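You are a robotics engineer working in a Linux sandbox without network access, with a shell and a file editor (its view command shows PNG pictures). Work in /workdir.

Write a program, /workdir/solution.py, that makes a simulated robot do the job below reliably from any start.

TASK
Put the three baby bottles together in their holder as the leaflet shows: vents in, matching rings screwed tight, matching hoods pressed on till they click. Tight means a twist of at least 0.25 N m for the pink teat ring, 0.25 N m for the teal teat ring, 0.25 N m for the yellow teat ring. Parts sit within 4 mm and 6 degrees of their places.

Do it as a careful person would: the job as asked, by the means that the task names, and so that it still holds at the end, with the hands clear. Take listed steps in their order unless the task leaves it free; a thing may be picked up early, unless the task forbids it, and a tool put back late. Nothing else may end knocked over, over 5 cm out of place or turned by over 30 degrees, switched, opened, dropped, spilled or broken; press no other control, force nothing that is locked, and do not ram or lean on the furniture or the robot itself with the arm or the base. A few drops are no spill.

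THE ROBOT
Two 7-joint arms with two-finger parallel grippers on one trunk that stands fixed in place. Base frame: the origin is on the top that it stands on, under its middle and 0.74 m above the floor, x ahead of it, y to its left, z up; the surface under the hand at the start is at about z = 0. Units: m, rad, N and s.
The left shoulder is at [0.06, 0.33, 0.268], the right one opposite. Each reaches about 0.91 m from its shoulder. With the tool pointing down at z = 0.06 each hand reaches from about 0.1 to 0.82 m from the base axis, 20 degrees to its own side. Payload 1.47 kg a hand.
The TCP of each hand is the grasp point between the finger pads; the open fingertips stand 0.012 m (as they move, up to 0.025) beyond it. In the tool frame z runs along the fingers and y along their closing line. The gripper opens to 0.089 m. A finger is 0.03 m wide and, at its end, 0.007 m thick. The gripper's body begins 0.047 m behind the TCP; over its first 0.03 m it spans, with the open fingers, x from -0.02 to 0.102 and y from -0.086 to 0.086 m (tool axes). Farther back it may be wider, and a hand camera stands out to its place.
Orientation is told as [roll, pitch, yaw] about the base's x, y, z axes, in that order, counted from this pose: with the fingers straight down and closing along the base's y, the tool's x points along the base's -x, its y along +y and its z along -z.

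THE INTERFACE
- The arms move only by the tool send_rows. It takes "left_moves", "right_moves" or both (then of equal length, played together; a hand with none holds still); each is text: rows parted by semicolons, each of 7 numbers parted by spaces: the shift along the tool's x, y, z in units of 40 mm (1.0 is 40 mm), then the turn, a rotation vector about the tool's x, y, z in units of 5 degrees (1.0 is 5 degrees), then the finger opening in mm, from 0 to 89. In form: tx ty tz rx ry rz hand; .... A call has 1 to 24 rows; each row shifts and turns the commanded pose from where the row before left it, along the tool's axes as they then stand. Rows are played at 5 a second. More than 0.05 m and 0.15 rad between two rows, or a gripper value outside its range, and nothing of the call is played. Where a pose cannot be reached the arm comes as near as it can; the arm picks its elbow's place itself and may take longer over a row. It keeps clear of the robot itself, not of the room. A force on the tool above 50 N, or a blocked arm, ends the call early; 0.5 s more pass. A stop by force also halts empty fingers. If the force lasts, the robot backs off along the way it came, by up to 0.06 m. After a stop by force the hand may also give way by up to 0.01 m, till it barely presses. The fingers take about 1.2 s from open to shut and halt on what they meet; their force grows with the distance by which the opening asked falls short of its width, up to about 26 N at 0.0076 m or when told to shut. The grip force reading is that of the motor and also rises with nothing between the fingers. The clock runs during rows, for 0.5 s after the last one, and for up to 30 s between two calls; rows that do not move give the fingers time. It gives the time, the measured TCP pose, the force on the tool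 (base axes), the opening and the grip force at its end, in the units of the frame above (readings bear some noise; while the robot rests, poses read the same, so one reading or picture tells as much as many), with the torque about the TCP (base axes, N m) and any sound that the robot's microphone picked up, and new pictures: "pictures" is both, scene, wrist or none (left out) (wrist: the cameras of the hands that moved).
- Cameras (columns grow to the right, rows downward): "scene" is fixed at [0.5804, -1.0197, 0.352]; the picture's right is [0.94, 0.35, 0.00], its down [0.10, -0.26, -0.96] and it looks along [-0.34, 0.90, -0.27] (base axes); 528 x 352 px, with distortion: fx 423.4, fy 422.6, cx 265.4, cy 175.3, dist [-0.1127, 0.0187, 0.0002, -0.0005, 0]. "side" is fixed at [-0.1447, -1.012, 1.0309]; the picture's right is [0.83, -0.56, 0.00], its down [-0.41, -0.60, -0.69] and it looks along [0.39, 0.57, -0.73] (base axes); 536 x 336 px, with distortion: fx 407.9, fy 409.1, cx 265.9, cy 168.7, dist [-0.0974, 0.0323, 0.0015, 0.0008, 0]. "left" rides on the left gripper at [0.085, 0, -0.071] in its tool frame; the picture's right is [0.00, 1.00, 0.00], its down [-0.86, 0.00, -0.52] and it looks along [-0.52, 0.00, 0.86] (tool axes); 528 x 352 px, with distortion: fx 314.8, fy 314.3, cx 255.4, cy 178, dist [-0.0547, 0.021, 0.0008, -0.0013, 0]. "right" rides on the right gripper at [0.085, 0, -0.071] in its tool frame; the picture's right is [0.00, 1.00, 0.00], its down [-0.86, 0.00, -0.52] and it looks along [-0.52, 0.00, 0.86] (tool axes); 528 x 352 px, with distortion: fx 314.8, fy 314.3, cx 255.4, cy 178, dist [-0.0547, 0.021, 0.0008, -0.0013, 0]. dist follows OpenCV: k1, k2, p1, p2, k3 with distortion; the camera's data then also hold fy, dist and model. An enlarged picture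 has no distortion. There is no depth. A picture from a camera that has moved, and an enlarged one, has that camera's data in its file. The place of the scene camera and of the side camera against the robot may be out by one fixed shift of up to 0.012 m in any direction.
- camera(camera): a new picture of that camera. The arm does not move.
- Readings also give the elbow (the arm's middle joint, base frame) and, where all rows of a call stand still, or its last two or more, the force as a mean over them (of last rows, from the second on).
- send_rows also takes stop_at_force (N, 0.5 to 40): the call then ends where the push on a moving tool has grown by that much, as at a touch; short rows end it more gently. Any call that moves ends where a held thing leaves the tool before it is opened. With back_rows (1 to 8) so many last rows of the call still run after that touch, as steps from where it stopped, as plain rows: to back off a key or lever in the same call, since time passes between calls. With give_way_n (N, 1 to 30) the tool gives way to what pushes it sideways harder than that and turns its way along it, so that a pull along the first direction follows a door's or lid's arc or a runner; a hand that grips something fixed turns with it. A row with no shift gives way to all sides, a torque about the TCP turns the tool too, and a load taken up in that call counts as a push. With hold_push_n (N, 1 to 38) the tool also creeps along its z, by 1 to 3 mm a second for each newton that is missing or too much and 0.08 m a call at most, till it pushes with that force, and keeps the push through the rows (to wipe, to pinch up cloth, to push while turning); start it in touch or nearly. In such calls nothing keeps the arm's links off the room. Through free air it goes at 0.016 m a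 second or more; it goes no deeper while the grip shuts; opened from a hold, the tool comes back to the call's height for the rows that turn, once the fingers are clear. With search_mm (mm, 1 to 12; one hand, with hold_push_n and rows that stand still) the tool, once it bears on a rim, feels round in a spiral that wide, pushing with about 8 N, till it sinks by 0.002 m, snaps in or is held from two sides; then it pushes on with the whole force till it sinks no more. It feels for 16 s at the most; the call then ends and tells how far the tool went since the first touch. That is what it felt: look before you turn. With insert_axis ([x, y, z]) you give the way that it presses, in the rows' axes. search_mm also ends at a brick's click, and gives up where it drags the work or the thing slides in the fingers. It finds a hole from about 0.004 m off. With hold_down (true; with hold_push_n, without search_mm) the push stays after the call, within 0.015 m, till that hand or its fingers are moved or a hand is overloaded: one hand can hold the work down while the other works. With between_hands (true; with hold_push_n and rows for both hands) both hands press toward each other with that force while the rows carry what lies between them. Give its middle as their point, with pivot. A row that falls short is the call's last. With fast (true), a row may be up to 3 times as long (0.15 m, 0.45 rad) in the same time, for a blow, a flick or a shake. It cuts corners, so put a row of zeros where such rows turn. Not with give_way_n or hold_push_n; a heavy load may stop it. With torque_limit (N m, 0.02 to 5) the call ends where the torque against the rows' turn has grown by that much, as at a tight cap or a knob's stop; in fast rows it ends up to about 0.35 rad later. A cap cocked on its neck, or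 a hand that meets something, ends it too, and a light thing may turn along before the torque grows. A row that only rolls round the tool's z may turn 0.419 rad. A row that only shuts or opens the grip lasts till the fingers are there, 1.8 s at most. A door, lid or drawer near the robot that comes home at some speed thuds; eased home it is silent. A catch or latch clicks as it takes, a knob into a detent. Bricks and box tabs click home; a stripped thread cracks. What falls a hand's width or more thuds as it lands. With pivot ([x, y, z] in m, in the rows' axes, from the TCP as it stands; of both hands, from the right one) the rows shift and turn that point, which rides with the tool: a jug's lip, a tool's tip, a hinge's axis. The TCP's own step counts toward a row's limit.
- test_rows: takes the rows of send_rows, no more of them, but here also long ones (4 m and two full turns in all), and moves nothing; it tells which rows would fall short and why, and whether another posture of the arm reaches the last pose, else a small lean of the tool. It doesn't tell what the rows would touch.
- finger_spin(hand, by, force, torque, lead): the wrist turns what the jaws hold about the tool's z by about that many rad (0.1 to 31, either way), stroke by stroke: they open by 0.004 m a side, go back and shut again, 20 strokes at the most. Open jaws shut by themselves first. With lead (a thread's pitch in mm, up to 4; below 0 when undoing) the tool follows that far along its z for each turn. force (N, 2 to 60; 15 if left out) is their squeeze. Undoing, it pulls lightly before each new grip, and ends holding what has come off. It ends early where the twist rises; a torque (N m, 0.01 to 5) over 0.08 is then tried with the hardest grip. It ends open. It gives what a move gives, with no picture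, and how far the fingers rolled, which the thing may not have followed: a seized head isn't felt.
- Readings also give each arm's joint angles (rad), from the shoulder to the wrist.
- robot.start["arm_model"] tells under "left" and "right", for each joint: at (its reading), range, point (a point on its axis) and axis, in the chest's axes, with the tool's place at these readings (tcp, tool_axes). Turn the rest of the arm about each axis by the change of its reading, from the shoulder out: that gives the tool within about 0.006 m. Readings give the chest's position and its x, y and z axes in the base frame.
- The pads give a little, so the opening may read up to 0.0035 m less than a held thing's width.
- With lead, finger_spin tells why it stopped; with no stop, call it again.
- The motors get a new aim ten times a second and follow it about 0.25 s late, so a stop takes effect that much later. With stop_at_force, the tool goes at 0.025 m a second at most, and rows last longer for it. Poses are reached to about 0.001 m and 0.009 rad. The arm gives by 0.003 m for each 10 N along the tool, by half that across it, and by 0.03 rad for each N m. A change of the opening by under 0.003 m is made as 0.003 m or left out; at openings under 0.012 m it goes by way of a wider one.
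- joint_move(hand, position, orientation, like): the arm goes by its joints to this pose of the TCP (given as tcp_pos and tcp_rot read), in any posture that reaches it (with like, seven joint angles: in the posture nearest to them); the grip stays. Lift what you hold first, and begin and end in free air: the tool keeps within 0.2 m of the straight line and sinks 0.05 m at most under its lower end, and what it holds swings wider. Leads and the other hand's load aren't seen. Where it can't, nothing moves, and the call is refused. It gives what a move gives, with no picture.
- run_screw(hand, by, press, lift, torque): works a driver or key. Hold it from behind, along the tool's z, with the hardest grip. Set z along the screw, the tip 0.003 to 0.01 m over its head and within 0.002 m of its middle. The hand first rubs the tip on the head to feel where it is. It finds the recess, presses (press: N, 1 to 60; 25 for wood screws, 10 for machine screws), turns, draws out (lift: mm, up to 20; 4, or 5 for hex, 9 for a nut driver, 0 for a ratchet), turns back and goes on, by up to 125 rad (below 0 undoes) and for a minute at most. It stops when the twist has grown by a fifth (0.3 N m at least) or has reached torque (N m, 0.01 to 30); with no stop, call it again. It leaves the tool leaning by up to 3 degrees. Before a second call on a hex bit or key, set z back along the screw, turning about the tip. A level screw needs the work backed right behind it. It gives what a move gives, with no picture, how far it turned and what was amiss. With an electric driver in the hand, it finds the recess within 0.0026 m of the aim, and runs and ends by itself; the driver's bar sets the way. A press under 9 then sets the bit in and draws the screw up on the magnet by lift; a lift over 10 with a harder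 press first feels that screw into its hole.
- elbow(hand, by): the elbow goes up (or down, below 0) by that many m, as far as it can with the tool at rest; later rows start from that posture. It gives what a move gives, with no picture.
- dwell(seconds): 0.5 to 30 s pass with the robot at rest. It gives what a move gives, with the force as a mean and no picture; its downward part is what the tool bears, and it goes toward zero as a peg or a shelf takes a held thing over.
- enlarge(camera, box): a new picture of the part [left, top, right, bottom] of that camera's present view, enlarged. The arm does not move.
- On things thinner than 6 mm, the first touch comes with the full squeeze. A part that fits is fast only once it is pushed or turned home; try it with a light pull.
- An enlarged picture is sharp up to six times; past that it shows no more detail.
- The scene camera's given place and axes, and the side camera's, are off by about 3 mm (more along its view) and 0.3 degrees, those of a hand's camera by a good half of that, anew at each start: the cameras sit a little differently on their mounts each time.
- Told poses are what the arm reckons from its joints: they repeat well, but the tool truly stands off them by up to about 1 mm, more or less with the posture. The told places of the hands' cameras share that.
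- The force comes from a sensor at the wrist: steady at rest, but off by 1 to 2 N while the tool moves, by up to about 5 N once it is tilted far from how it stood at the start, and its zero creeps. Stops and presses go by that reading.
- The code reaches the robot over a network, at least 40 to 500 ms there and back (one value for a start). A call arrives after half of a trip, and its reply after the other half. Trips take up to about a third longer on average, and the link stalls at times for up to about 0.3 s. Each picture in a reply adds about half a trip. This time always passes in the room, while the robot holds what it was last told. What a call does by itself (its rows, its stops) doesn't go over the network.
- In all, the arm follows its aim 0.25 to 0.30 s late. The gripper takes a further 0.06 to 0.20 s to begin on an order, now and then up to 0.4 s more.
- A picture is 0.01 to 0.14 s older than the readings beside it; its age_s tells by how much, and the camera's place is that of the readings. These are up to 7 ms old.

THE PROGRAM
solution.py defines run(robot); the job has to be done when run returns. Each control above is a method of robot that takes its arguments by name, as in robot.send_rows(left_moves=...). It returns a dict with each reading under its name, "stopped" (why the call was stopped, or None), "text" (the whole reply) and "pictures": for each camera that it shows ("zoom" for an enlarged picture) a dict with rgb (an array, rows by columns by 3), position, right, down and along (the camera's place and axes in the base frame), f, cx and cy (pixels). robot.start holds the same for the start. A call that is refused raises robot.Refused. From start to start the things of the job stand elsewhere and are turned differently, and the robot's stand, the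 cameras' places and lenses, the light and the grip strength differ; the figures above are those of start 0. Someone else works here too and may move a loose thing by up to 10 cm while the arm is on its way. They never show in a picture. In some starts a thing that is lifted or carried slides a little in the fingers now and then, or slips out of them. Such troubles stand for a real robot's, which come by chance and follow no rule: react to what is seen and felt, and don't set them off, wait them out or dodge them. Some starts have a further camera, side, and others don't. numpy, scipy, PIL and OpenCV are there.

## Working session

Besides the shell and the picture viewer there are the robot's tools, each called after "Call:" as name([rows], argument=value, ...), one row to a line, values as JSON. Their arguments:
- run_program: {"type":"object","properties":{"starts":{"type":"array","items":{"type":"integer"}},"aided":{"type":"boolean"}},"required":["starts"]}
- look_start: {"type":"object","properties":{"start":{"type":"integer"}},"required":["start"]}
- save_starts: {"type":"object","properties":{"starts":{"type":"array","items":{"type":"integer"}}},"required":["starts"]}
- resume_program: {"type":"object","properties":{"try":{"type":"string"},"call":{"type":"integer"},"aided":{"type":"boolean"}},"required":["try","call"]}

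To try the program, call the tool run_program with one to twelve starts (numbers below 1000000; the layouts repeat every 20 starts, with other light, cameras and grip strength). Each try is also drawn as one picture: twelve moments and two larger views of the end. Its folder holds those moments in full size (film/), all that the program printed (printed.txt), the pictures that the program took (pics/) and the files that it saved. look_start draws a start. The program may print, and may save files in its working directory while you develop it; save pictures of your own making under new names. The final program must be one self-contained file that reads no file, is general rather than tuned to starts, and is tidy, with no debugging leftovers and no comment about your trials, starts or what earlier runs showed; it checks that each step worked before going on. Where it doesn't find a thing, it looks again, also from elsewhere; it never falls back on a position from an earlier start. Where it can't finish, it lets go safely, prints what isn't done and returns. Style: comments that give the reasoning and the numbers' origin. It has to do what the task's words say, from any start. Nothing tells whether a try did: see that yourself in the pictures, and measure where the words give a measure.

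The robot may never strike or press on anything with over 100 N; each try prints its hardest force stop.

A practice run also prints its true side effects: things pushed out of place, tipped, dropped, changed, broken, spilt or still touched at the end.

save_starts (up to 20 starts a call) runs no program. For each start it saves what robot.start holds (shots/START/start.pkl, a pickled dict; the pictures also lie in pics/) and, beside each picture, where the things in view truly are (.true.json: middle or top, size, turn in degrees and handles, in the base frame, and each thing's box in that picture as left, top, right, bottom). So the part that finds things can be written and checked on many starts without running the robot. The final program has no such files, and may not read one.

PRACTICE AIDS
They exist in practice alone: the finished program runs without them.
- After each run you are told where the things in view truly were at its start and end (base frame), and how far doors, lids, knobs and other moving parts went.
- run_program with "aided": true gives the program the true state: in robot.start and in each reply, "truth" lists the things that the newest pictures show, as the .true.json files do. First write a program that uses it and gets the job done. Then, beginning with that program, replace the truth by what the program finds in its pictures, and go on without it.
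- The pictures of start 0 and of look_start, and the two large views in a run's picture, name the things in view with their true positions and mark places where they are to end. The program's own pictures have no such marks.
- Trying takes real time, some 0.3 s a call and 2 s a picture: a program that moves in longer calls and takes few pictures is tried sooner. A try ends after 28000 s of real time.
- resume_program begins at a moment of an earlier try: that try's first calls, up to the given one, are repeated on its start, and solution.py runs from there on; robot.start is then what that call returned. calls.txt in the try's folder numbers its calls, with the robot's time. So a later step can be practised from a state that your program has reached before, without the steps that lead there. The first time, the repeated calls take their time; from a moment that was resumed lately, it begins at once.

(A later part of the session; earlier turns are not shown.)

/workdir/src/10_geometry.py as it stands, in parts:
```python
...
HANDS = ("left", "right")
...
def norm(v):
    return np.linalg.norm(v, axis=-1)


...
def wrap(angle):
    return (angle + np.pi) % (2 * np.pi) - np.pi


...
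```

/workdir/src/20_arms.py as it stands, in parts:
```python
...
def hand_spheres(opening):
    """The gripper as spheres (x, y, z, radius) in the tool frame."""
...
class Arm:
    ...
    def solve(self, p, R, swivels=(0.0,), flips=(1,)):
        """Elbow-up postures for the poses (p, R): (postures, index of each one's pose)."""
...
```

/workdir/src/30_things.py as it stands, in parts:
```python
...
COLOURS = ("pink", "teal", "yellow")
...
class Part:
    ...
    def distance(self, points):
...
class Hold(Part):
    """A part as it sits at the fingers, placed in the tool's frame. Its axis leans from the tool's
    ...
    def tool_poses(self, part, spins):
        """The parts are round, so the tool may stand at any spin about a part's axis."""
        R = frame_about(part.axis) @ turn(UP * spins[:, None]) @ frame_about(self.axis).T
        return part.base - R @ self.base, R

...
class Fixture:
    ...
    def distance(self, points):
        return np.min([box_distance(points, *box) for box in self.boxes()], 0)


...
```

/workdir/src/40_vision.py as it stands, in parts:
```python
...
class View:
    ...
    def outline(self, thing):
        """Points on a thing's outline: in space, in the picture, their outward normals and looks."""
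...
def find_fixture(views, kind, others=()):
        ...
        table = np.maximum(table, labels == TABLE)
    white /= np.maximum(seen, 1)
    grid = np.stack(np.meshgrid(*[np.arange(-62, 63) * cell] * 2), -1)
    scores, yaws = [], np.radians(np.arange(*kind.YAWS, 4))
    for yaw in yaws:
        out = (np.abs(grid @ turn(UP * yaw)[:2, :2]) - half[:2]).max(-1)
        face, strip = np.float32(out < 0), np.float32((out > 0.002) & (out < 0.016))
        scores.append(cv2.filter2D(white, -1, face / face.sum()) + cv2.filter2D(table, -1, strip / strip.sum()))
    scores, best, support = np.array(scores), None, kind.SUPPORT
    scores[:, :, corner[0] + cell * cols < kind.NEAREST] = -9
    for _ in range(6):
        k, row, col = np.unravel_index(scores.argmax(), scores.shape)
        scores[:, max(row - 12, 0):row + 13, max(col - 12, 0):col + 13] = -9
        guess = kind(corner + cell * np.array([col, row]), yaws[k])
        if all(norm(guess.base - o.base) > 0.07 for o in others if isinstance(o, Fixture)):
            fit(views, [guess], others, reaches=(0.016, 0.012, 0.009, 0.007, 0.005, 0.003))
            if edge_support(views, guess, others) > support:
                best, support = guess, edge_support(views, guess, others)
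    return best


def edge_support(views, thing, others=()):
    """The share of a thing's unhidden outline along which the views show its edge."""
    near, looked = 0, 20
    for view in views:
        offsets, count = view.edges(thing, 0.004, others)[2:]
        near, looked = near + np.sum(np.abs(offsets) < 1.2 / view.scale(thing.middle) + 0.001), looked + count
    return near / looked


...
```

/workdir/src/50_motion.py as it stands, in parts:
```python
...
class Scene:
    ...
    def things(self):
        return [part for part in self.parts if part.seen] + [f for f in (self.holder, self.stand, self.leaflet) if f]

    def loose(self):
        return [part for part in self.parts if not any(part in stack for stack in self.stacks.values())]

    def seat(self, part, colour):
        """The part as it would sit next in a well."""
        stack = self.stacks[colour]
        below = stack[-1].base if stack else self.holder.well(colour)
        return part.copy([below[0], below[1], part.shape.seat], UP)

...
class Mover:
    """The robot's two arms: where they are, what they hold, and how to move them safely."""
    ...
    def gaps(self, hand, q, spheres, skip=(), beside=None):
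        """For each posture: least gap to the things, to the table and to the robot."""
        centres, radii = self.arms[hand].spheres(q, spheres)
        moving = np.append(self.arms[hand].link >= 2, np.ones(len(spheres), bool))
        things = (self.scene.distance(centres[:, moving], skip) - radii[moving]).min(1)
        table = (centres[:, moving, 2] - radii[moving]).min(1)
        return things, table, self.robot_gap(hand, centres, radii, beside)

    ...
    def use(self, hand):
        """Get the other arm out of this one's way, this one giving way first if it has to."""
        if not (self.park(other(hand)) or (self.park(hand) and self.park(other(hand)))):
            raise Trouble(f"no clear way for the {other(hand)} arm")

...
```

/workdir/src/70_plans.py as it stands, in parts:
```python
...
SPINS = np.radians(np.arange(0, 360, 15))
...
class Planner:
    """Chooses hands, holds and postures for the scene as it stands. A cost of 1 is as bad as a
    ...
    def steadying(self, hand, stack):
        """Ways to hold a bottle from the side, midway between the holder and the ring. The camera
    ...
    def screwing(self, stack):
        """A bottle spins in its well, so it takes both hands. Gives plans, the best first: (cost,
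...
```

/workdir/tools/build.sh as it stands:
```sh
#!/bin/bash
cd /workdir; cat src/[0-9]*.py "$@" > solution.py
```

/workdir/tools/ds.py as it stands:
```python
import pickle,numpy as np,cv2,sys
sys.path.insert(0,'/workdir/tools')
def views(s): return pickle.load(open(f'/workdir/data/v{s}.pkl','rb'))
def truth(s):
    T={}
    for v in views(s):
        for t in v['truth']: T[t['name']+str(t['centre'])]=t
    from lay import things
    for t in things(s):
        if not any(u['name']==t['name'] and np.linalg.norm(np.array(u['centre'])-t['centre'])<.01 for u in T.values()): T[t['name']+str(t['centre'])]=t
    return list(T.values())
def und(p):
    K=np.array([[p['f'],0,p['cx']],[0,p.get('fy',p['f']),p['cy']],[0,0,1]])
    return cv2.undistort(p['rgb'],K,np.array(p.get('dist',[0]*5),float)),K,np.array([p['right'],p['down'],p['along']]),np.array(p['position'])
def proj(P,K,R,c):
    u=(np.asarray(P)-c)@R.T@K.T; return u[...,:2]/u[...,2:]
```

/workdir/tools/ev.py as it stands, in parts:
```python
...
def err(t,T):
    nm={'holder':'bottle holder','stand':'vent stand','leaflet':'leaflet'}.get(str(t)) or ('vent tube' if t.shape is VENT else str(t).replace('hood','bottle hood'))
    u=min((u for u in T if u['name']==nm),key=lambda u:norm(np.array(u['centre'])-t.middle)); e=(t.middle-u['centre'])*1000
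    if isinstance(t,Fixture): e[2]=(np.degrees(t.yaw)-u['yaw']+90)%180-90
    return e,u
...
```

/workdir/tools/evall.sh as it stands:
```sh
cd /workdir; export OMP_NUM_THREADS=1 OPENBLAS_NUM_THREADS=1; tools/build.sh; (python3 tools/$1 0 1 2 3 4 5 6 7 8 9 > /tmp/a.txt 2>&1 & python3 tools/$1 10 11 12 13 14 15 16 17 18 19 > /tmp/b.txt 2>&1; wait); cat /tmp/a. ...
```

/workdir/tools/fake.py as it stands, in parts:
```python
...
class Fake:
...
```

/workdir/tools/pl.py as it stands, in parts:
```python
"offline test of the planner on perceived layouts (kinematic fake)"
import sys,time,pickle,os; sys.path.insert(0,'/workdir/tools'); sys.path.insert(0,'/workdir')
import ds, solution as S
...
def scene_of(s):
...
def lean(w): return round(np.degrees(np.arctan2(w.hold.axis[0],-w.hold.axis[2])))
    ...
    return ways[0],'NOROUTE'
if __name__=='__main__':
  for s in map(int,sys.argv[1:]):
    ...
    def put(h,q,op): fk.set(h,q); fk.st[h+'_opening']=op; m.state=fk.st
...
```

View /workdir/out/top.png

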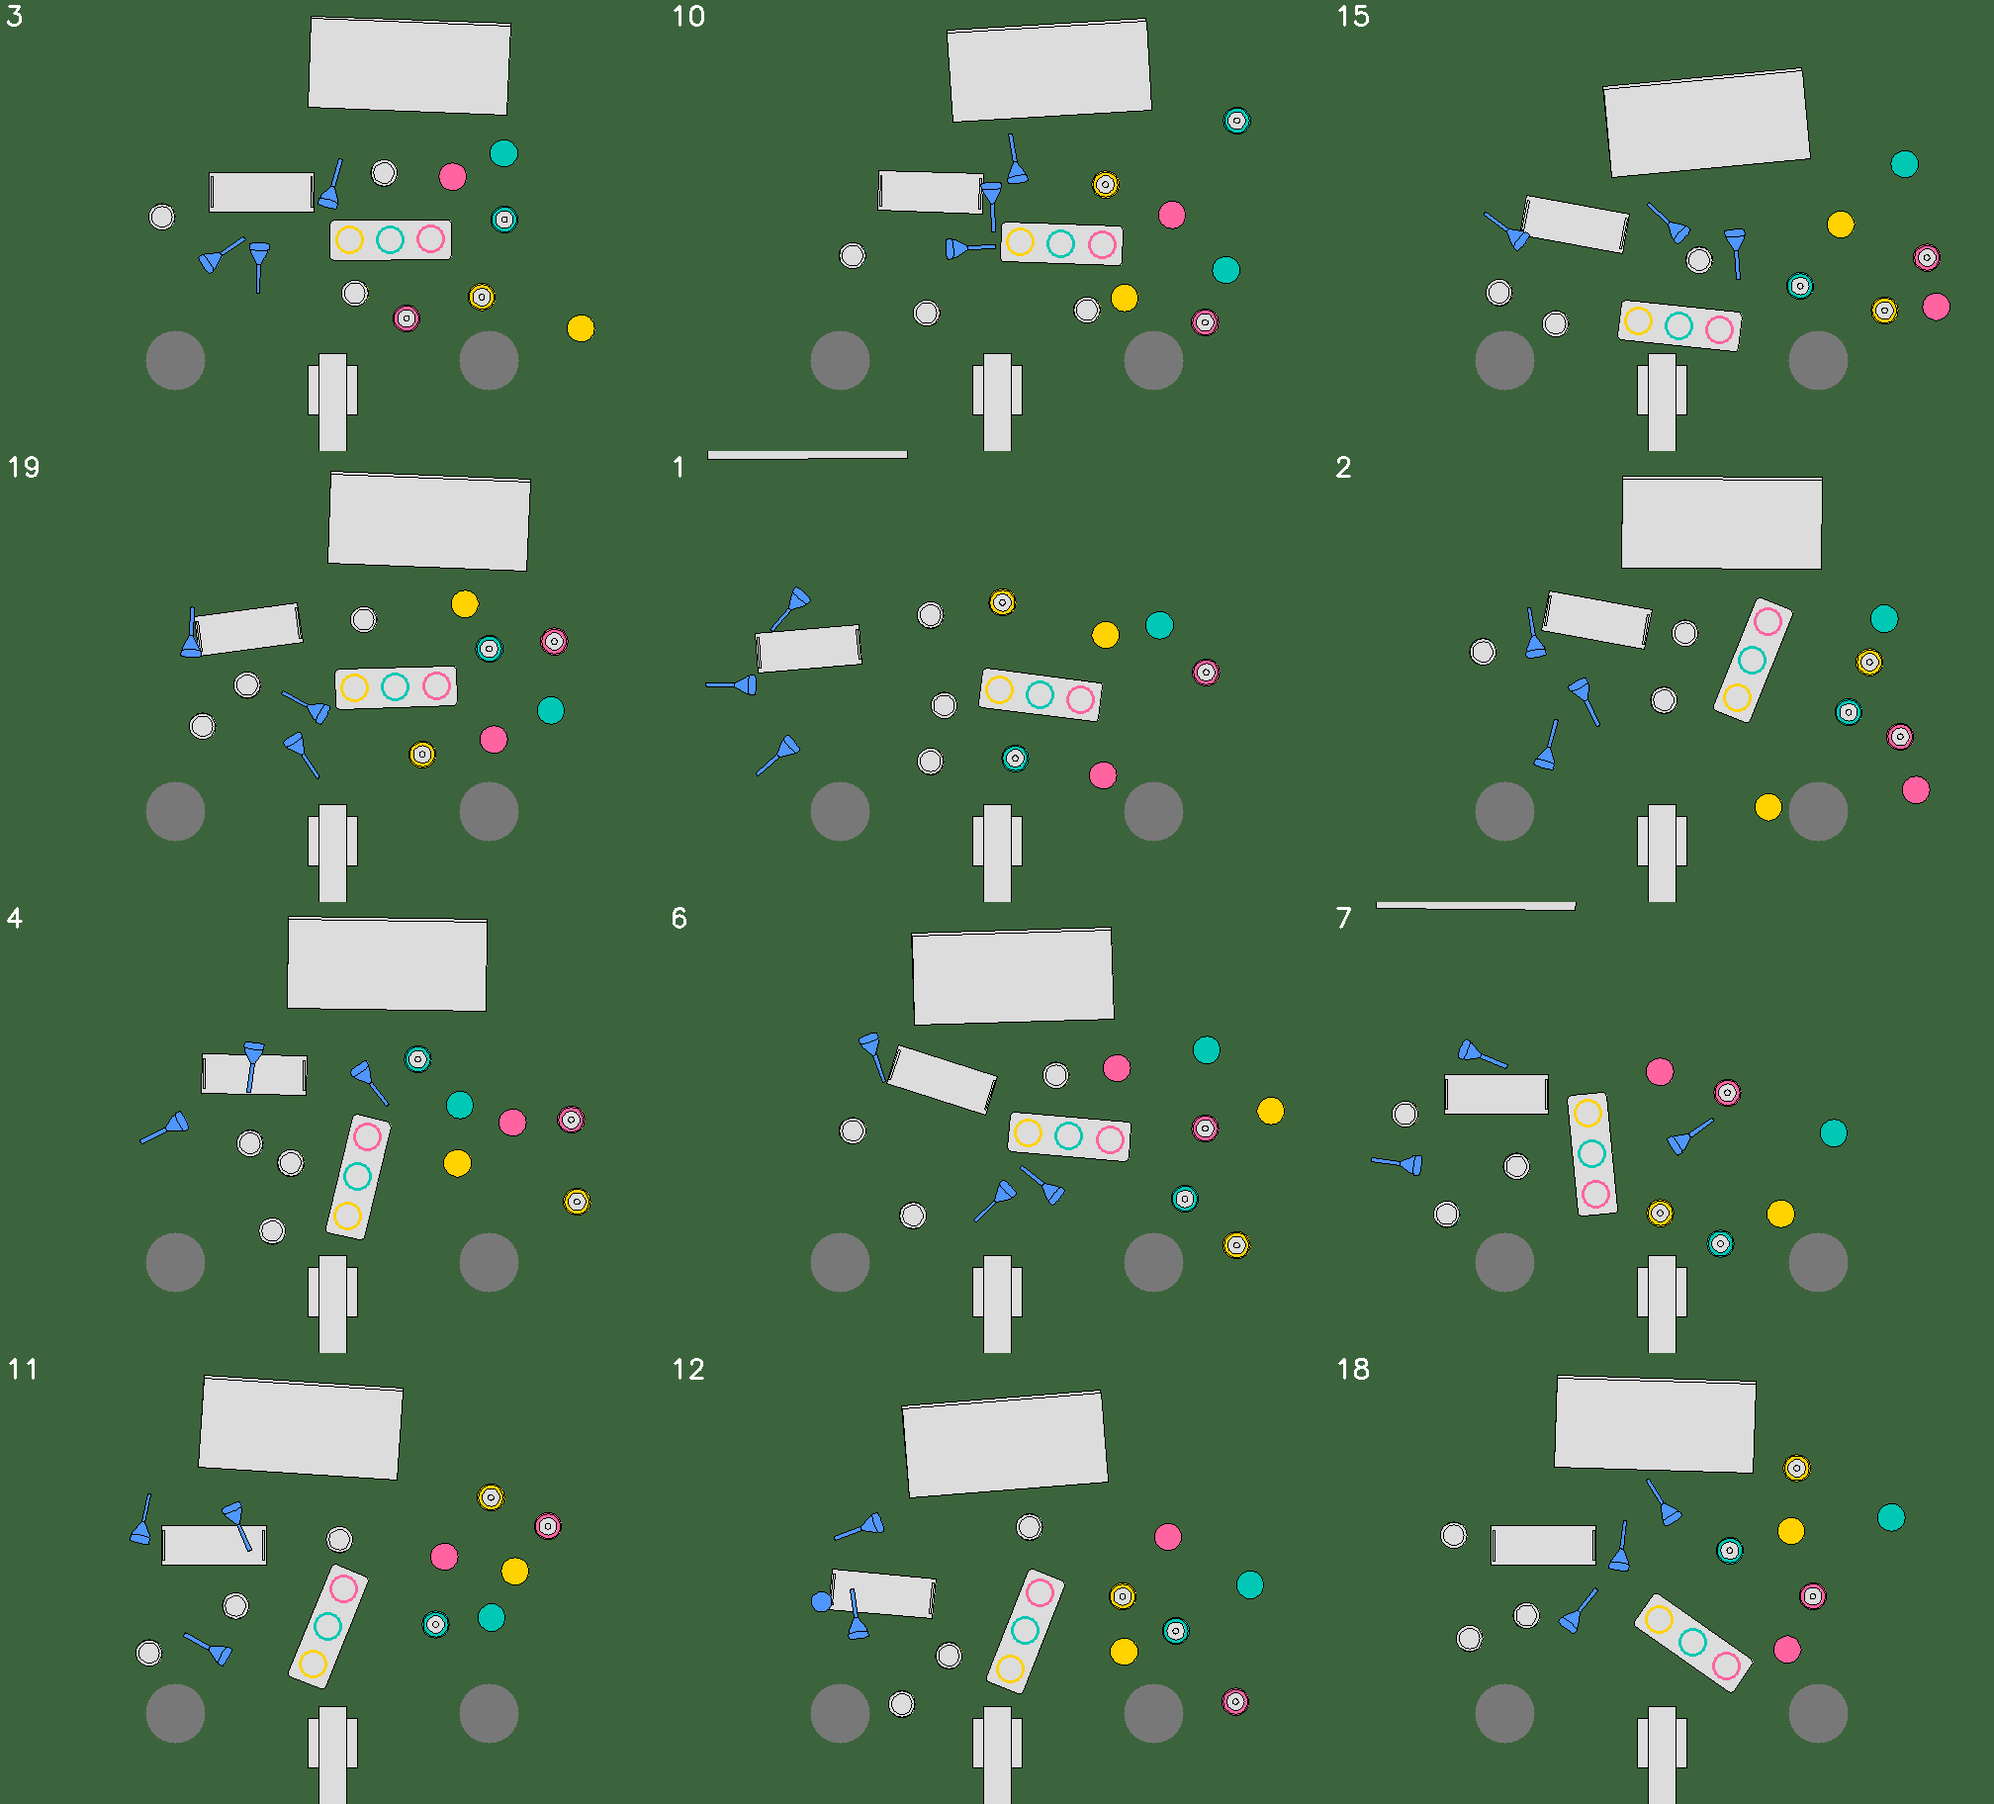

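```bash
cd /workdir && python3 - <<'EOF'
s=open('src/40_vision.py').read()
s=s.replace("    scores, best, support = np.array(scores), None, kind.SUPPORT\n","    scores, best, most = np.array(scores), None, 0\n")
s=s.replace("""            if edge_support(views, guess, others) > support:
                best, support = guess, edge_support(views, guess, others)
""","""            # A stretch of wall or floor may match as closely, but only with a little of the outline.
            support = edge_support(views, guess, others)
            amount = edge_support(views, guess, others, doubt=1000)
            if support > kind.SUPPORT and amount > most:
                best, most = guess, amount
""")
s=s.replace('''def edge_support(views, thing, others=()):
    """The share of a thing's unhidden outline along which the views show its edge."""
    near, looked = 0, 20''','''def edge_support(views, thing, others=(), doubt=20):
    """The share of a thing's unhidden outline along which the views show its edge, with doubt
    more points counted as showing none."""
    near, looked = 0, doubt''')
s=s.replace("scores[:, :, corner[0] + cell * cols < kind.NEAREST] = -9","scores[:, :, (corner[0] + cell * cols < kind.NEAREST) | (corner[0] + cell * cols > 0.85)] = -9")
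open('src/40_vision.py','w').write(s)
EOF
tools/build.sh; rm data/scene*.pkl; cat > tools/lf.py <<'EOF'
import sys; sys.path.insert(0,'/workdir/tools')
from pl import *
from ev import err
for s in map(int,sys.argv[1:]):
    sc=scene_of(s); T=ds.truth(s); print(s,[round(float(norm(err(t,T)[0])),1) for t in sc.things()])
EOF
bash tools/evall.sh lf.py
cat > /tmp/d.py <<'EOF'
import sys; sys.path.insert(0,'/workdir/tools')
from pl import *
def setup(s,c):
    sc=scene_of(s); fk=Fake(s,vars(S)); m=Mover(fk,sc); m.use('left'); m.use('right')
    for k,p in enumerate(sc.parts[:9]):
        cc=COLOURS[k%3]
        if k>5 and k%3>COLOURS.index(c): continue
        p.put(sc.seat(p,cc)); sc.stacks[cc].append(p)
        if k>5: p.base[2]=.1155
    return sc,m
if __name__=='__main__':
  for s,c in((1,'teal'),(2,'teal'),(6,'teal'),(7,'teal'),(11,'teal'),(11,'yellow'),(4,'yellow'),(15,'teal'),(16,'teal'),(17,'teal')):
    sc,m=setup(s,c); pl=Planner(m); st=sc.stacks[c]; print(s,c,st[0].base.round(2),round(np.degrees(sc.holder.yaw)))
    for hoods in(1,0):
      if not hoods:
        for p in sc.loose(): p.seen=False
      for h in HANDS:
        W=pl.steadying(h,st); print('   ',hoods,h,sorted({(lean(w),round(np.degrees(np.arctan2(-w.R[1,2],-w.R[0,2])))) for w in W}))
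      print('    plans',len(pl.screwing(st)))
EOF
python3 /tmp/d.py 2>&1 | sed 's/np.float64//g'
```

```text
0 [0.8, 0.7, 1.0, 0.6, 0.7, 1.4, 1.1, 1.0, 0.9, 0.8, 0.8, 0.8, 0.5, 1.9, 3.0]
1 [0.7, 0.5, 0.7, 1.9, 1.9, 0.9, 1.2, 1.6, 1.1, 1.8, 1.9, 0.9, 1.2, 1.8, 2.7]
2 [0.3, 1.1, 0.7, 0.3, 1.0, 0.7, 2.0, 1.8, 1.6, 0.8, 1.8, 0.5, 0.8, 0.9, 1.1]
3 [1.0, 1.5, 0.6, 1.4, 1.2, 0.7, 1.2, 1.1, 0.9, 0.4, 0.6, 0.5, 0.9, 1.4, 4.0]
4 [0.7, 0.6, 0.6, 2.0, 0.4, 2.1, 1.6, 0.9, 1.7, 1.1, 1.1, 0.8, 0.5, 0.7, 3.4]
5 [0.8, 0.4, 2.0, 0.9, 0.8, 1.0, 1.8, 0.7, 0.8, 0.8, 1.2, 1.6, 0.9, 1.9, 2.4]
6 [1.6, 1.4, 0.1, 0.7, 1.2, 0.7, 0.8, 0.8, 1.2, 0.3, 0.5, 0.5, 0.6, 2.6, 1.2]
7 [1.1, 1.7, 2.4, 1.2, 2.1, 1.8, 0.9, 0.8, 0.9, 0.7, 0.7, 1.0, 0.9, 1.1, 4.1]
8 [0.6, 0.7, 1.3, 1.1, 0.3, 1.3, 1.8, 1.7, 1.5, 0.9, 0.6, 1.9, 1.0, 2.1, 0.7]
9 [1.5, 1.6, 1.1, 1.9, 1.9, 1.3, 1.1, 0.9, 0.8, 0.9, 0.8, 1.4, 1.5, 1.2, 2.1]
10 [0.7, 0.8, 0.6, 1.3, 1.4, 1.5, 0.9, 1.6, 1.8, 0.8, 1.2, 0.7, 0.4, 1.2, 1.9]
11 [0.7, 2.1, 0.2, 1.3, 2.0, 1.2, 1.4, 1.1, 1.4, 0.3, 0.4, 0.9, 0.5, 0.8, 4.9]
12 [2.0, 0.7, 1.9, 1.9, 2.8, 1.8, 1.1, 0.9, 1.3, 0.8, 0.8, 0.5, 1.4, 0.5, 2.2]
13 [0.8, 1.7, 0.7, 1.5, 0.9, 1.1, 1.6, 1.7, 1.2, 1.5, 0.8, 1.0, 0.7, 1.0, 1.7]
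14 [0.9, 1.4, 1.1, 1.4, 0.7, 0.8, 0.7, 0.8, 0.7, 0.4, 0.4, 0.3, 1.1, 1.4, 4.5]
15 [0.6, 0.6, 1.1, 0.5, 1.1, 1.2, 2.2, 1.6, 1.2, 0.8, 2.0, 1.8, 0.3, 1.2, 0.5]
16 [0.4, 0.8, 1.2, 0.8, 1.1, 1.5, 1.7, 1.5, 2.0, 2.0, 1.4, 0.7, 0.6, 1.4, 4.2]
17 [1.2, 1.3, 1.0, 1.1, 1.6, 1.0, 1.0, 1.2, 1.0, 0.5, 0.5, 0.7, 1.4, 0.2, 3.5]
18 [0.4, 0.6, 1.0, 0.2, 1.0, 0.5, 0.9, 1.2, 1.1, 1.6, 0.6, 1.0, 1.7, 0.7, 2.7]
19 [1.3, 1.6, 0.9, 1.0, 1.6, 1.3, 2.9, 2.5, 2.2, 2.5, 2.6, 2.0, 1.8, 1.6, 4.4]
1 teal [ 0.31 -0.09  0.01] 83
    1 left []
    1 right []
    plans 0
    0 left []
    0 right []
    plans 0
2 teal [ 0.38 -0.19  0.01] 158
    1 left []
    1 right []
    plans 0
    0 left []
    0 right []
    plans 0
6 teal [ 0.33 -0.15  0.01] 85
    1 left []
    1 right []
    plans 0
    0 left []
    0 right []
    plans 0
7 teal [0.29 0.15 0.01] 6
    1 left []
    1 right []
    plans 0
    0 left []
    0 right []
    plans 0
11 teal [0.24 0.01 0.01] 158
    1 left []
    1 right []
    plans 0
    0 left []
    0 right []
    plans 0
11 yellow [0.16 0.04 0.01] 158
    1 left []
    1 right []
    plans 0
    0 left []
    0 right []
    plans 0
4 yellow [ 0.16 -0.03  0.01] 166
    1 left []
    1 right []
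    plans 0
    0 left []
    0 right []
    plans 0
15 teal [ 0.13 -0.04  0.01] 84
    1 left []
    1 right []
    plans 0
    0 left []
    0 right []
    plans 0
16 teal [ 0.29 -0.17  0.01] 96
    1 left []
    1 right []
    plans 0
    0 left []
    0 right []
    plans 0
17 teal [ 0.34 -0.02  0.01] 99
    1 left []
    1 right []
    plans 0
    0 left []
    0 right []
    plans 0
```

```bash
cd /workdir && cat > /tmp/e.py <<'EOF'
import sys; sys.path.insert(0,'/tmp')
from d import *
np.set_printoptions(precision=1,suppress=True,linewidth=200)
sc,m=setup(1,'yellow'); st=sc.stacks['teal']
for p in sc.loose(): p.seen=False
print('hand-only gap to others (mm) by azimuth offset 0,5,10,15,20,30; gap to own ring; table')
for l in(-60,-48,-36,-75,90,75,60):
  for z,d in((.058,.004),(.058,.012),(.07,.012)):
    H=Hold(st[0],np.radians(l),z,0,d,.056); sp=hand_spheres(.068)
    p,R=H.tool_poses(st[0],np.radians(np.arange(0,360,1.)))
    az=np.degrees(wrap(2*(np.arctan2(R[:,1,2],R[:,0,2])-sc.holder.yaw-np.pi/2))/2)
    pts=p[:,None]+sp[:,:3]@np.swapaxes(R,1,2)
    g=(sc.distance(pts,st)-sp[:,3]).min(1); own=np.min([(t.distance(pts)-sp[:,3]).min(1) for t in st],0); tb=(pts[...,2]-sp[:,3]).min(1)
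    print(l,z,d,np.array([g[np.argmin(abs(az-a))] for a in(0,5,10,15,20,30)])*1000,'own %.1f table %.1f'%(own[0]*1000,tb[0]*1000))
for s,c in((11,'yellow'),(11,'teal'),(1,'teal')):
  sc,m=setup(s,c); st=sc.stacks[c]
  for h in HANDS:
    H=Hold(st[0],np.radians(-60),.058,0,.004,.056); p,R=H.tool_poses(st[0],SPINS); A=m.arms[h]
    q,i=A.solve(p,R,(0,.7,-.7),(1,-1)); 
    th,tb,rb=m.gaps(h,q,hand_spheres(.068),st)
    print(s,c,h)
    for k in sorted(set(i)):
        j=np.where(i==k)[0]; j=j[np.argmax(np.minimum(th[j],rb[j]))]
        if th[j]>-.004: print('   from',round(np.degrees(np.arctan2(-R[k,1,2],-R[k,0,2]))),'things %.0f table %.0f robot %.0f'%(th[j]*1e3,tb[j]*1e3,rb[j]*1e3),q[j])
EOF
python3 /tmp/e.py
```

```text
hand-only gap to others (mm) by azimuth offset 0,5,10,15,20,30; gap to own ring; table
-60 0.058 0.004 [  8.   2.  -4. -10. -15. -28.] own 6.0 table 8.8
-60 0.058 0.012 [ 12.5   7.5   1.   -5.5 -11.7 -22.7] own 6.0 table 12.8
-60 0.07 0.012 [ 12.5   7.2   0.7  -4.7  -6.9 -20.3] own 6.0 table 24.8
-48 0.058 0.004 [  2.9  -2.6  -7.4 -11.2 -17.  -26.5] own -1.5 table 34.8
-48 0.058 0.012 [  7.5   3.1  -2.1  -7.  -11.5 -23.7] own 4.5 table 40.2
-48 0.07 0.012 [  6.    0.5  -5.5 -11.5 -14.5 -20.5] own 5.5 table 52.2
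-36 0.058 0.004 [ -0.8  -5.  -12.5 -13.  -17.7 -20.5] own -12.0 table 45.5
-36 0.058 0.012 [ -0.8  -5.8  -9.5 -15.5 -19.  -19. ] own -7.7 table 52.0
-36 0.07 0.012 [ -1.   -6.  -11.  -14.  -19.7 -27.9] own -4.6 table 64.0
-75 0.058 0.004 [ 12.5   6.5   0.   -6.  -12.5 -24.5] own 6.5 table -21.3
-75 0.058 0.012 [ 12.5  12.    6.5  -0.5  -7.5 -20.7] own 6.0 table -19.3
-75 0.07 0.012 [ 12.5  12.    7.    0.   -7.  -19.8] own 6.0 table -7.3
90 0.058 0.004 [ 12.5   9.5   3.   -3.5 -10.5 -23. ] own 6.5 table 2.0
90 0.058 0.012 [ 12.5  12.5   9.5   2.5  -4.5 -19. ] own 6.0 table 2.0
90 0.07 0.012 [ 12.5  12.5   9.5   2.5  -4.5 -19. ] own 6.0 table 14.0
75 0.058 0.004 [ 12.5   6.5   0.   -6.  -12.5 -24.5] own 6.5 table 30.1
75 0.058 0.012 [ 12.5  12.    6.5  -0.5  -7.5 -20.7] own 6.0 table 32.2
75 0.07 0.012 [ 12.5  12.    7.    0.   -7.  -19.8] own 6.0 table 44.2
60 0.058 0.004 [  8.   2.  -4. -10. -15. -28.] own 6.0 table 45.7
60 0.058 0.012 [ 12.5   7.5   1.   -5.5 -11.7 -22.7] own 6.0 table 49.7
60 0.07 0.012 [ 12.5   7.2   0.7  -4.7  -6.9 -20.3] own 6.0 table 61.7
11 yellow left
   from 60 things -1 table 9 robot 61 [ 0.6 -0.   0.   2.9  1.5  1.   0.3]
   from 75 things 12 table 9 robot 23 [ 0.7 -0.2 -0.   3.   1.8  1.   0.3]
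   from 90 things 13 table 9 robot -11 [ 0.6  0.7 -0.   3.1 -0.8 -1.5  2.6]
11 yellow right
   from 60 things -1 table 9 robot 68 [ 1.2  0.8 -0.   1.5  0.1  1.9  0.1]
   from 75 things 12 table 9 robot 17 [ 1.3  0.9 -0.   1.4 -0.   1.9 -0. ]
   from 90 things 13 table 9 robot -9 [ 0.9  1.   0.7  1.4 -0.5  2.   0.2]
   from 105 things 8 table 9 robot -6 [ 2.   0.9 -0.7  1.6  0.1  1.8 -0.6]
   from 120 things 11 table 9 robot 2 [ 1.6  0.7  0.   1.7 -0.4  1.7 -0.3]
11 teal left
   from 60 things -1 table 9 robot 133 [0.5 0.2 0.  2.6 1.4 1.1 0.4]
   from 75 things 0 table 9 robot 97 [ 0.6  0.1 -0.   2.8  1.7  1.   0.3]
   from -120 things -1 table 9 robot 53 [ 1.4  0.6 -0.   1.9 -0.6  1.6 -0.4]
   from -105 things 0 table 9 robot 42 [ 1.3  0.7  0.   1.8 -0.4  1.7 -0.3]
11 teal right
   from 60 things -1 table 9 robot 142 [ 1.1  0.9 -0.   1.4  0.   1.9  0. ]
   from 75 things 0 table 9 robot 88 [ 1.2  0.8  0.   1.5 -0.1  1.9 -0.1]
   from -120 things -1 table 9 robot 55 [ 1.8  0.9 -0.7  3.  -0.  -1.5 -2.6]
   from -105 things 0 table 9 robot 93 [ 0.9 -0.  -0.   2.9  2.7  0.8  0.2]
1 teal left
   from 0 things -0 table 9 robot 183 [ 0.7  0.9 -0.   1.4  0.6  1.8  0.5]
   from 165 things -1 table 9 robot 140 [ 1.3  0.3  0.   2.4 -1.8  0.9 -0.5]
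   from 180 things -0 table 9 robot 105 [ 1.4  0.4  0.   2.3 -1.5  1.  -0.5]
   from -15 things -1 table 9 robot 160 [ 0.8  1.1 -0.   1.1  0.5  2.   0.5]
1 teal right
   from 0 things -0 table 9 robot 189 [0.5 0.6 0.  1.9 0.4 1.6 0.3]
   from 165 things -1 table 9 robot 126 [ 1.3  0.1 -0.   2.7 -1.4  1.1 -0.4]
   from 180 things -0 table 9 robot 102 [ 1.3  0.   0.   2.9 -1.7  1.  -0.3]
   from -15 things -1 table 9 robot 198 [0.4 0.5 0.  2.  0.5 1.5 0.3]
```

```bash
cd /workdir; ls; wc -l src/*.py
```

```text
data
out
pics
runs
shots
solution.py
src
start0
tools
   68 src/10_geometry.py
  172 src/20_arms.py
  241 src/30_things.py
  368 src/40_vision.py
  280 src/50_motion.py
  209 src/60_eyes.py
  211 src/70_plans.py
 1549 total
```

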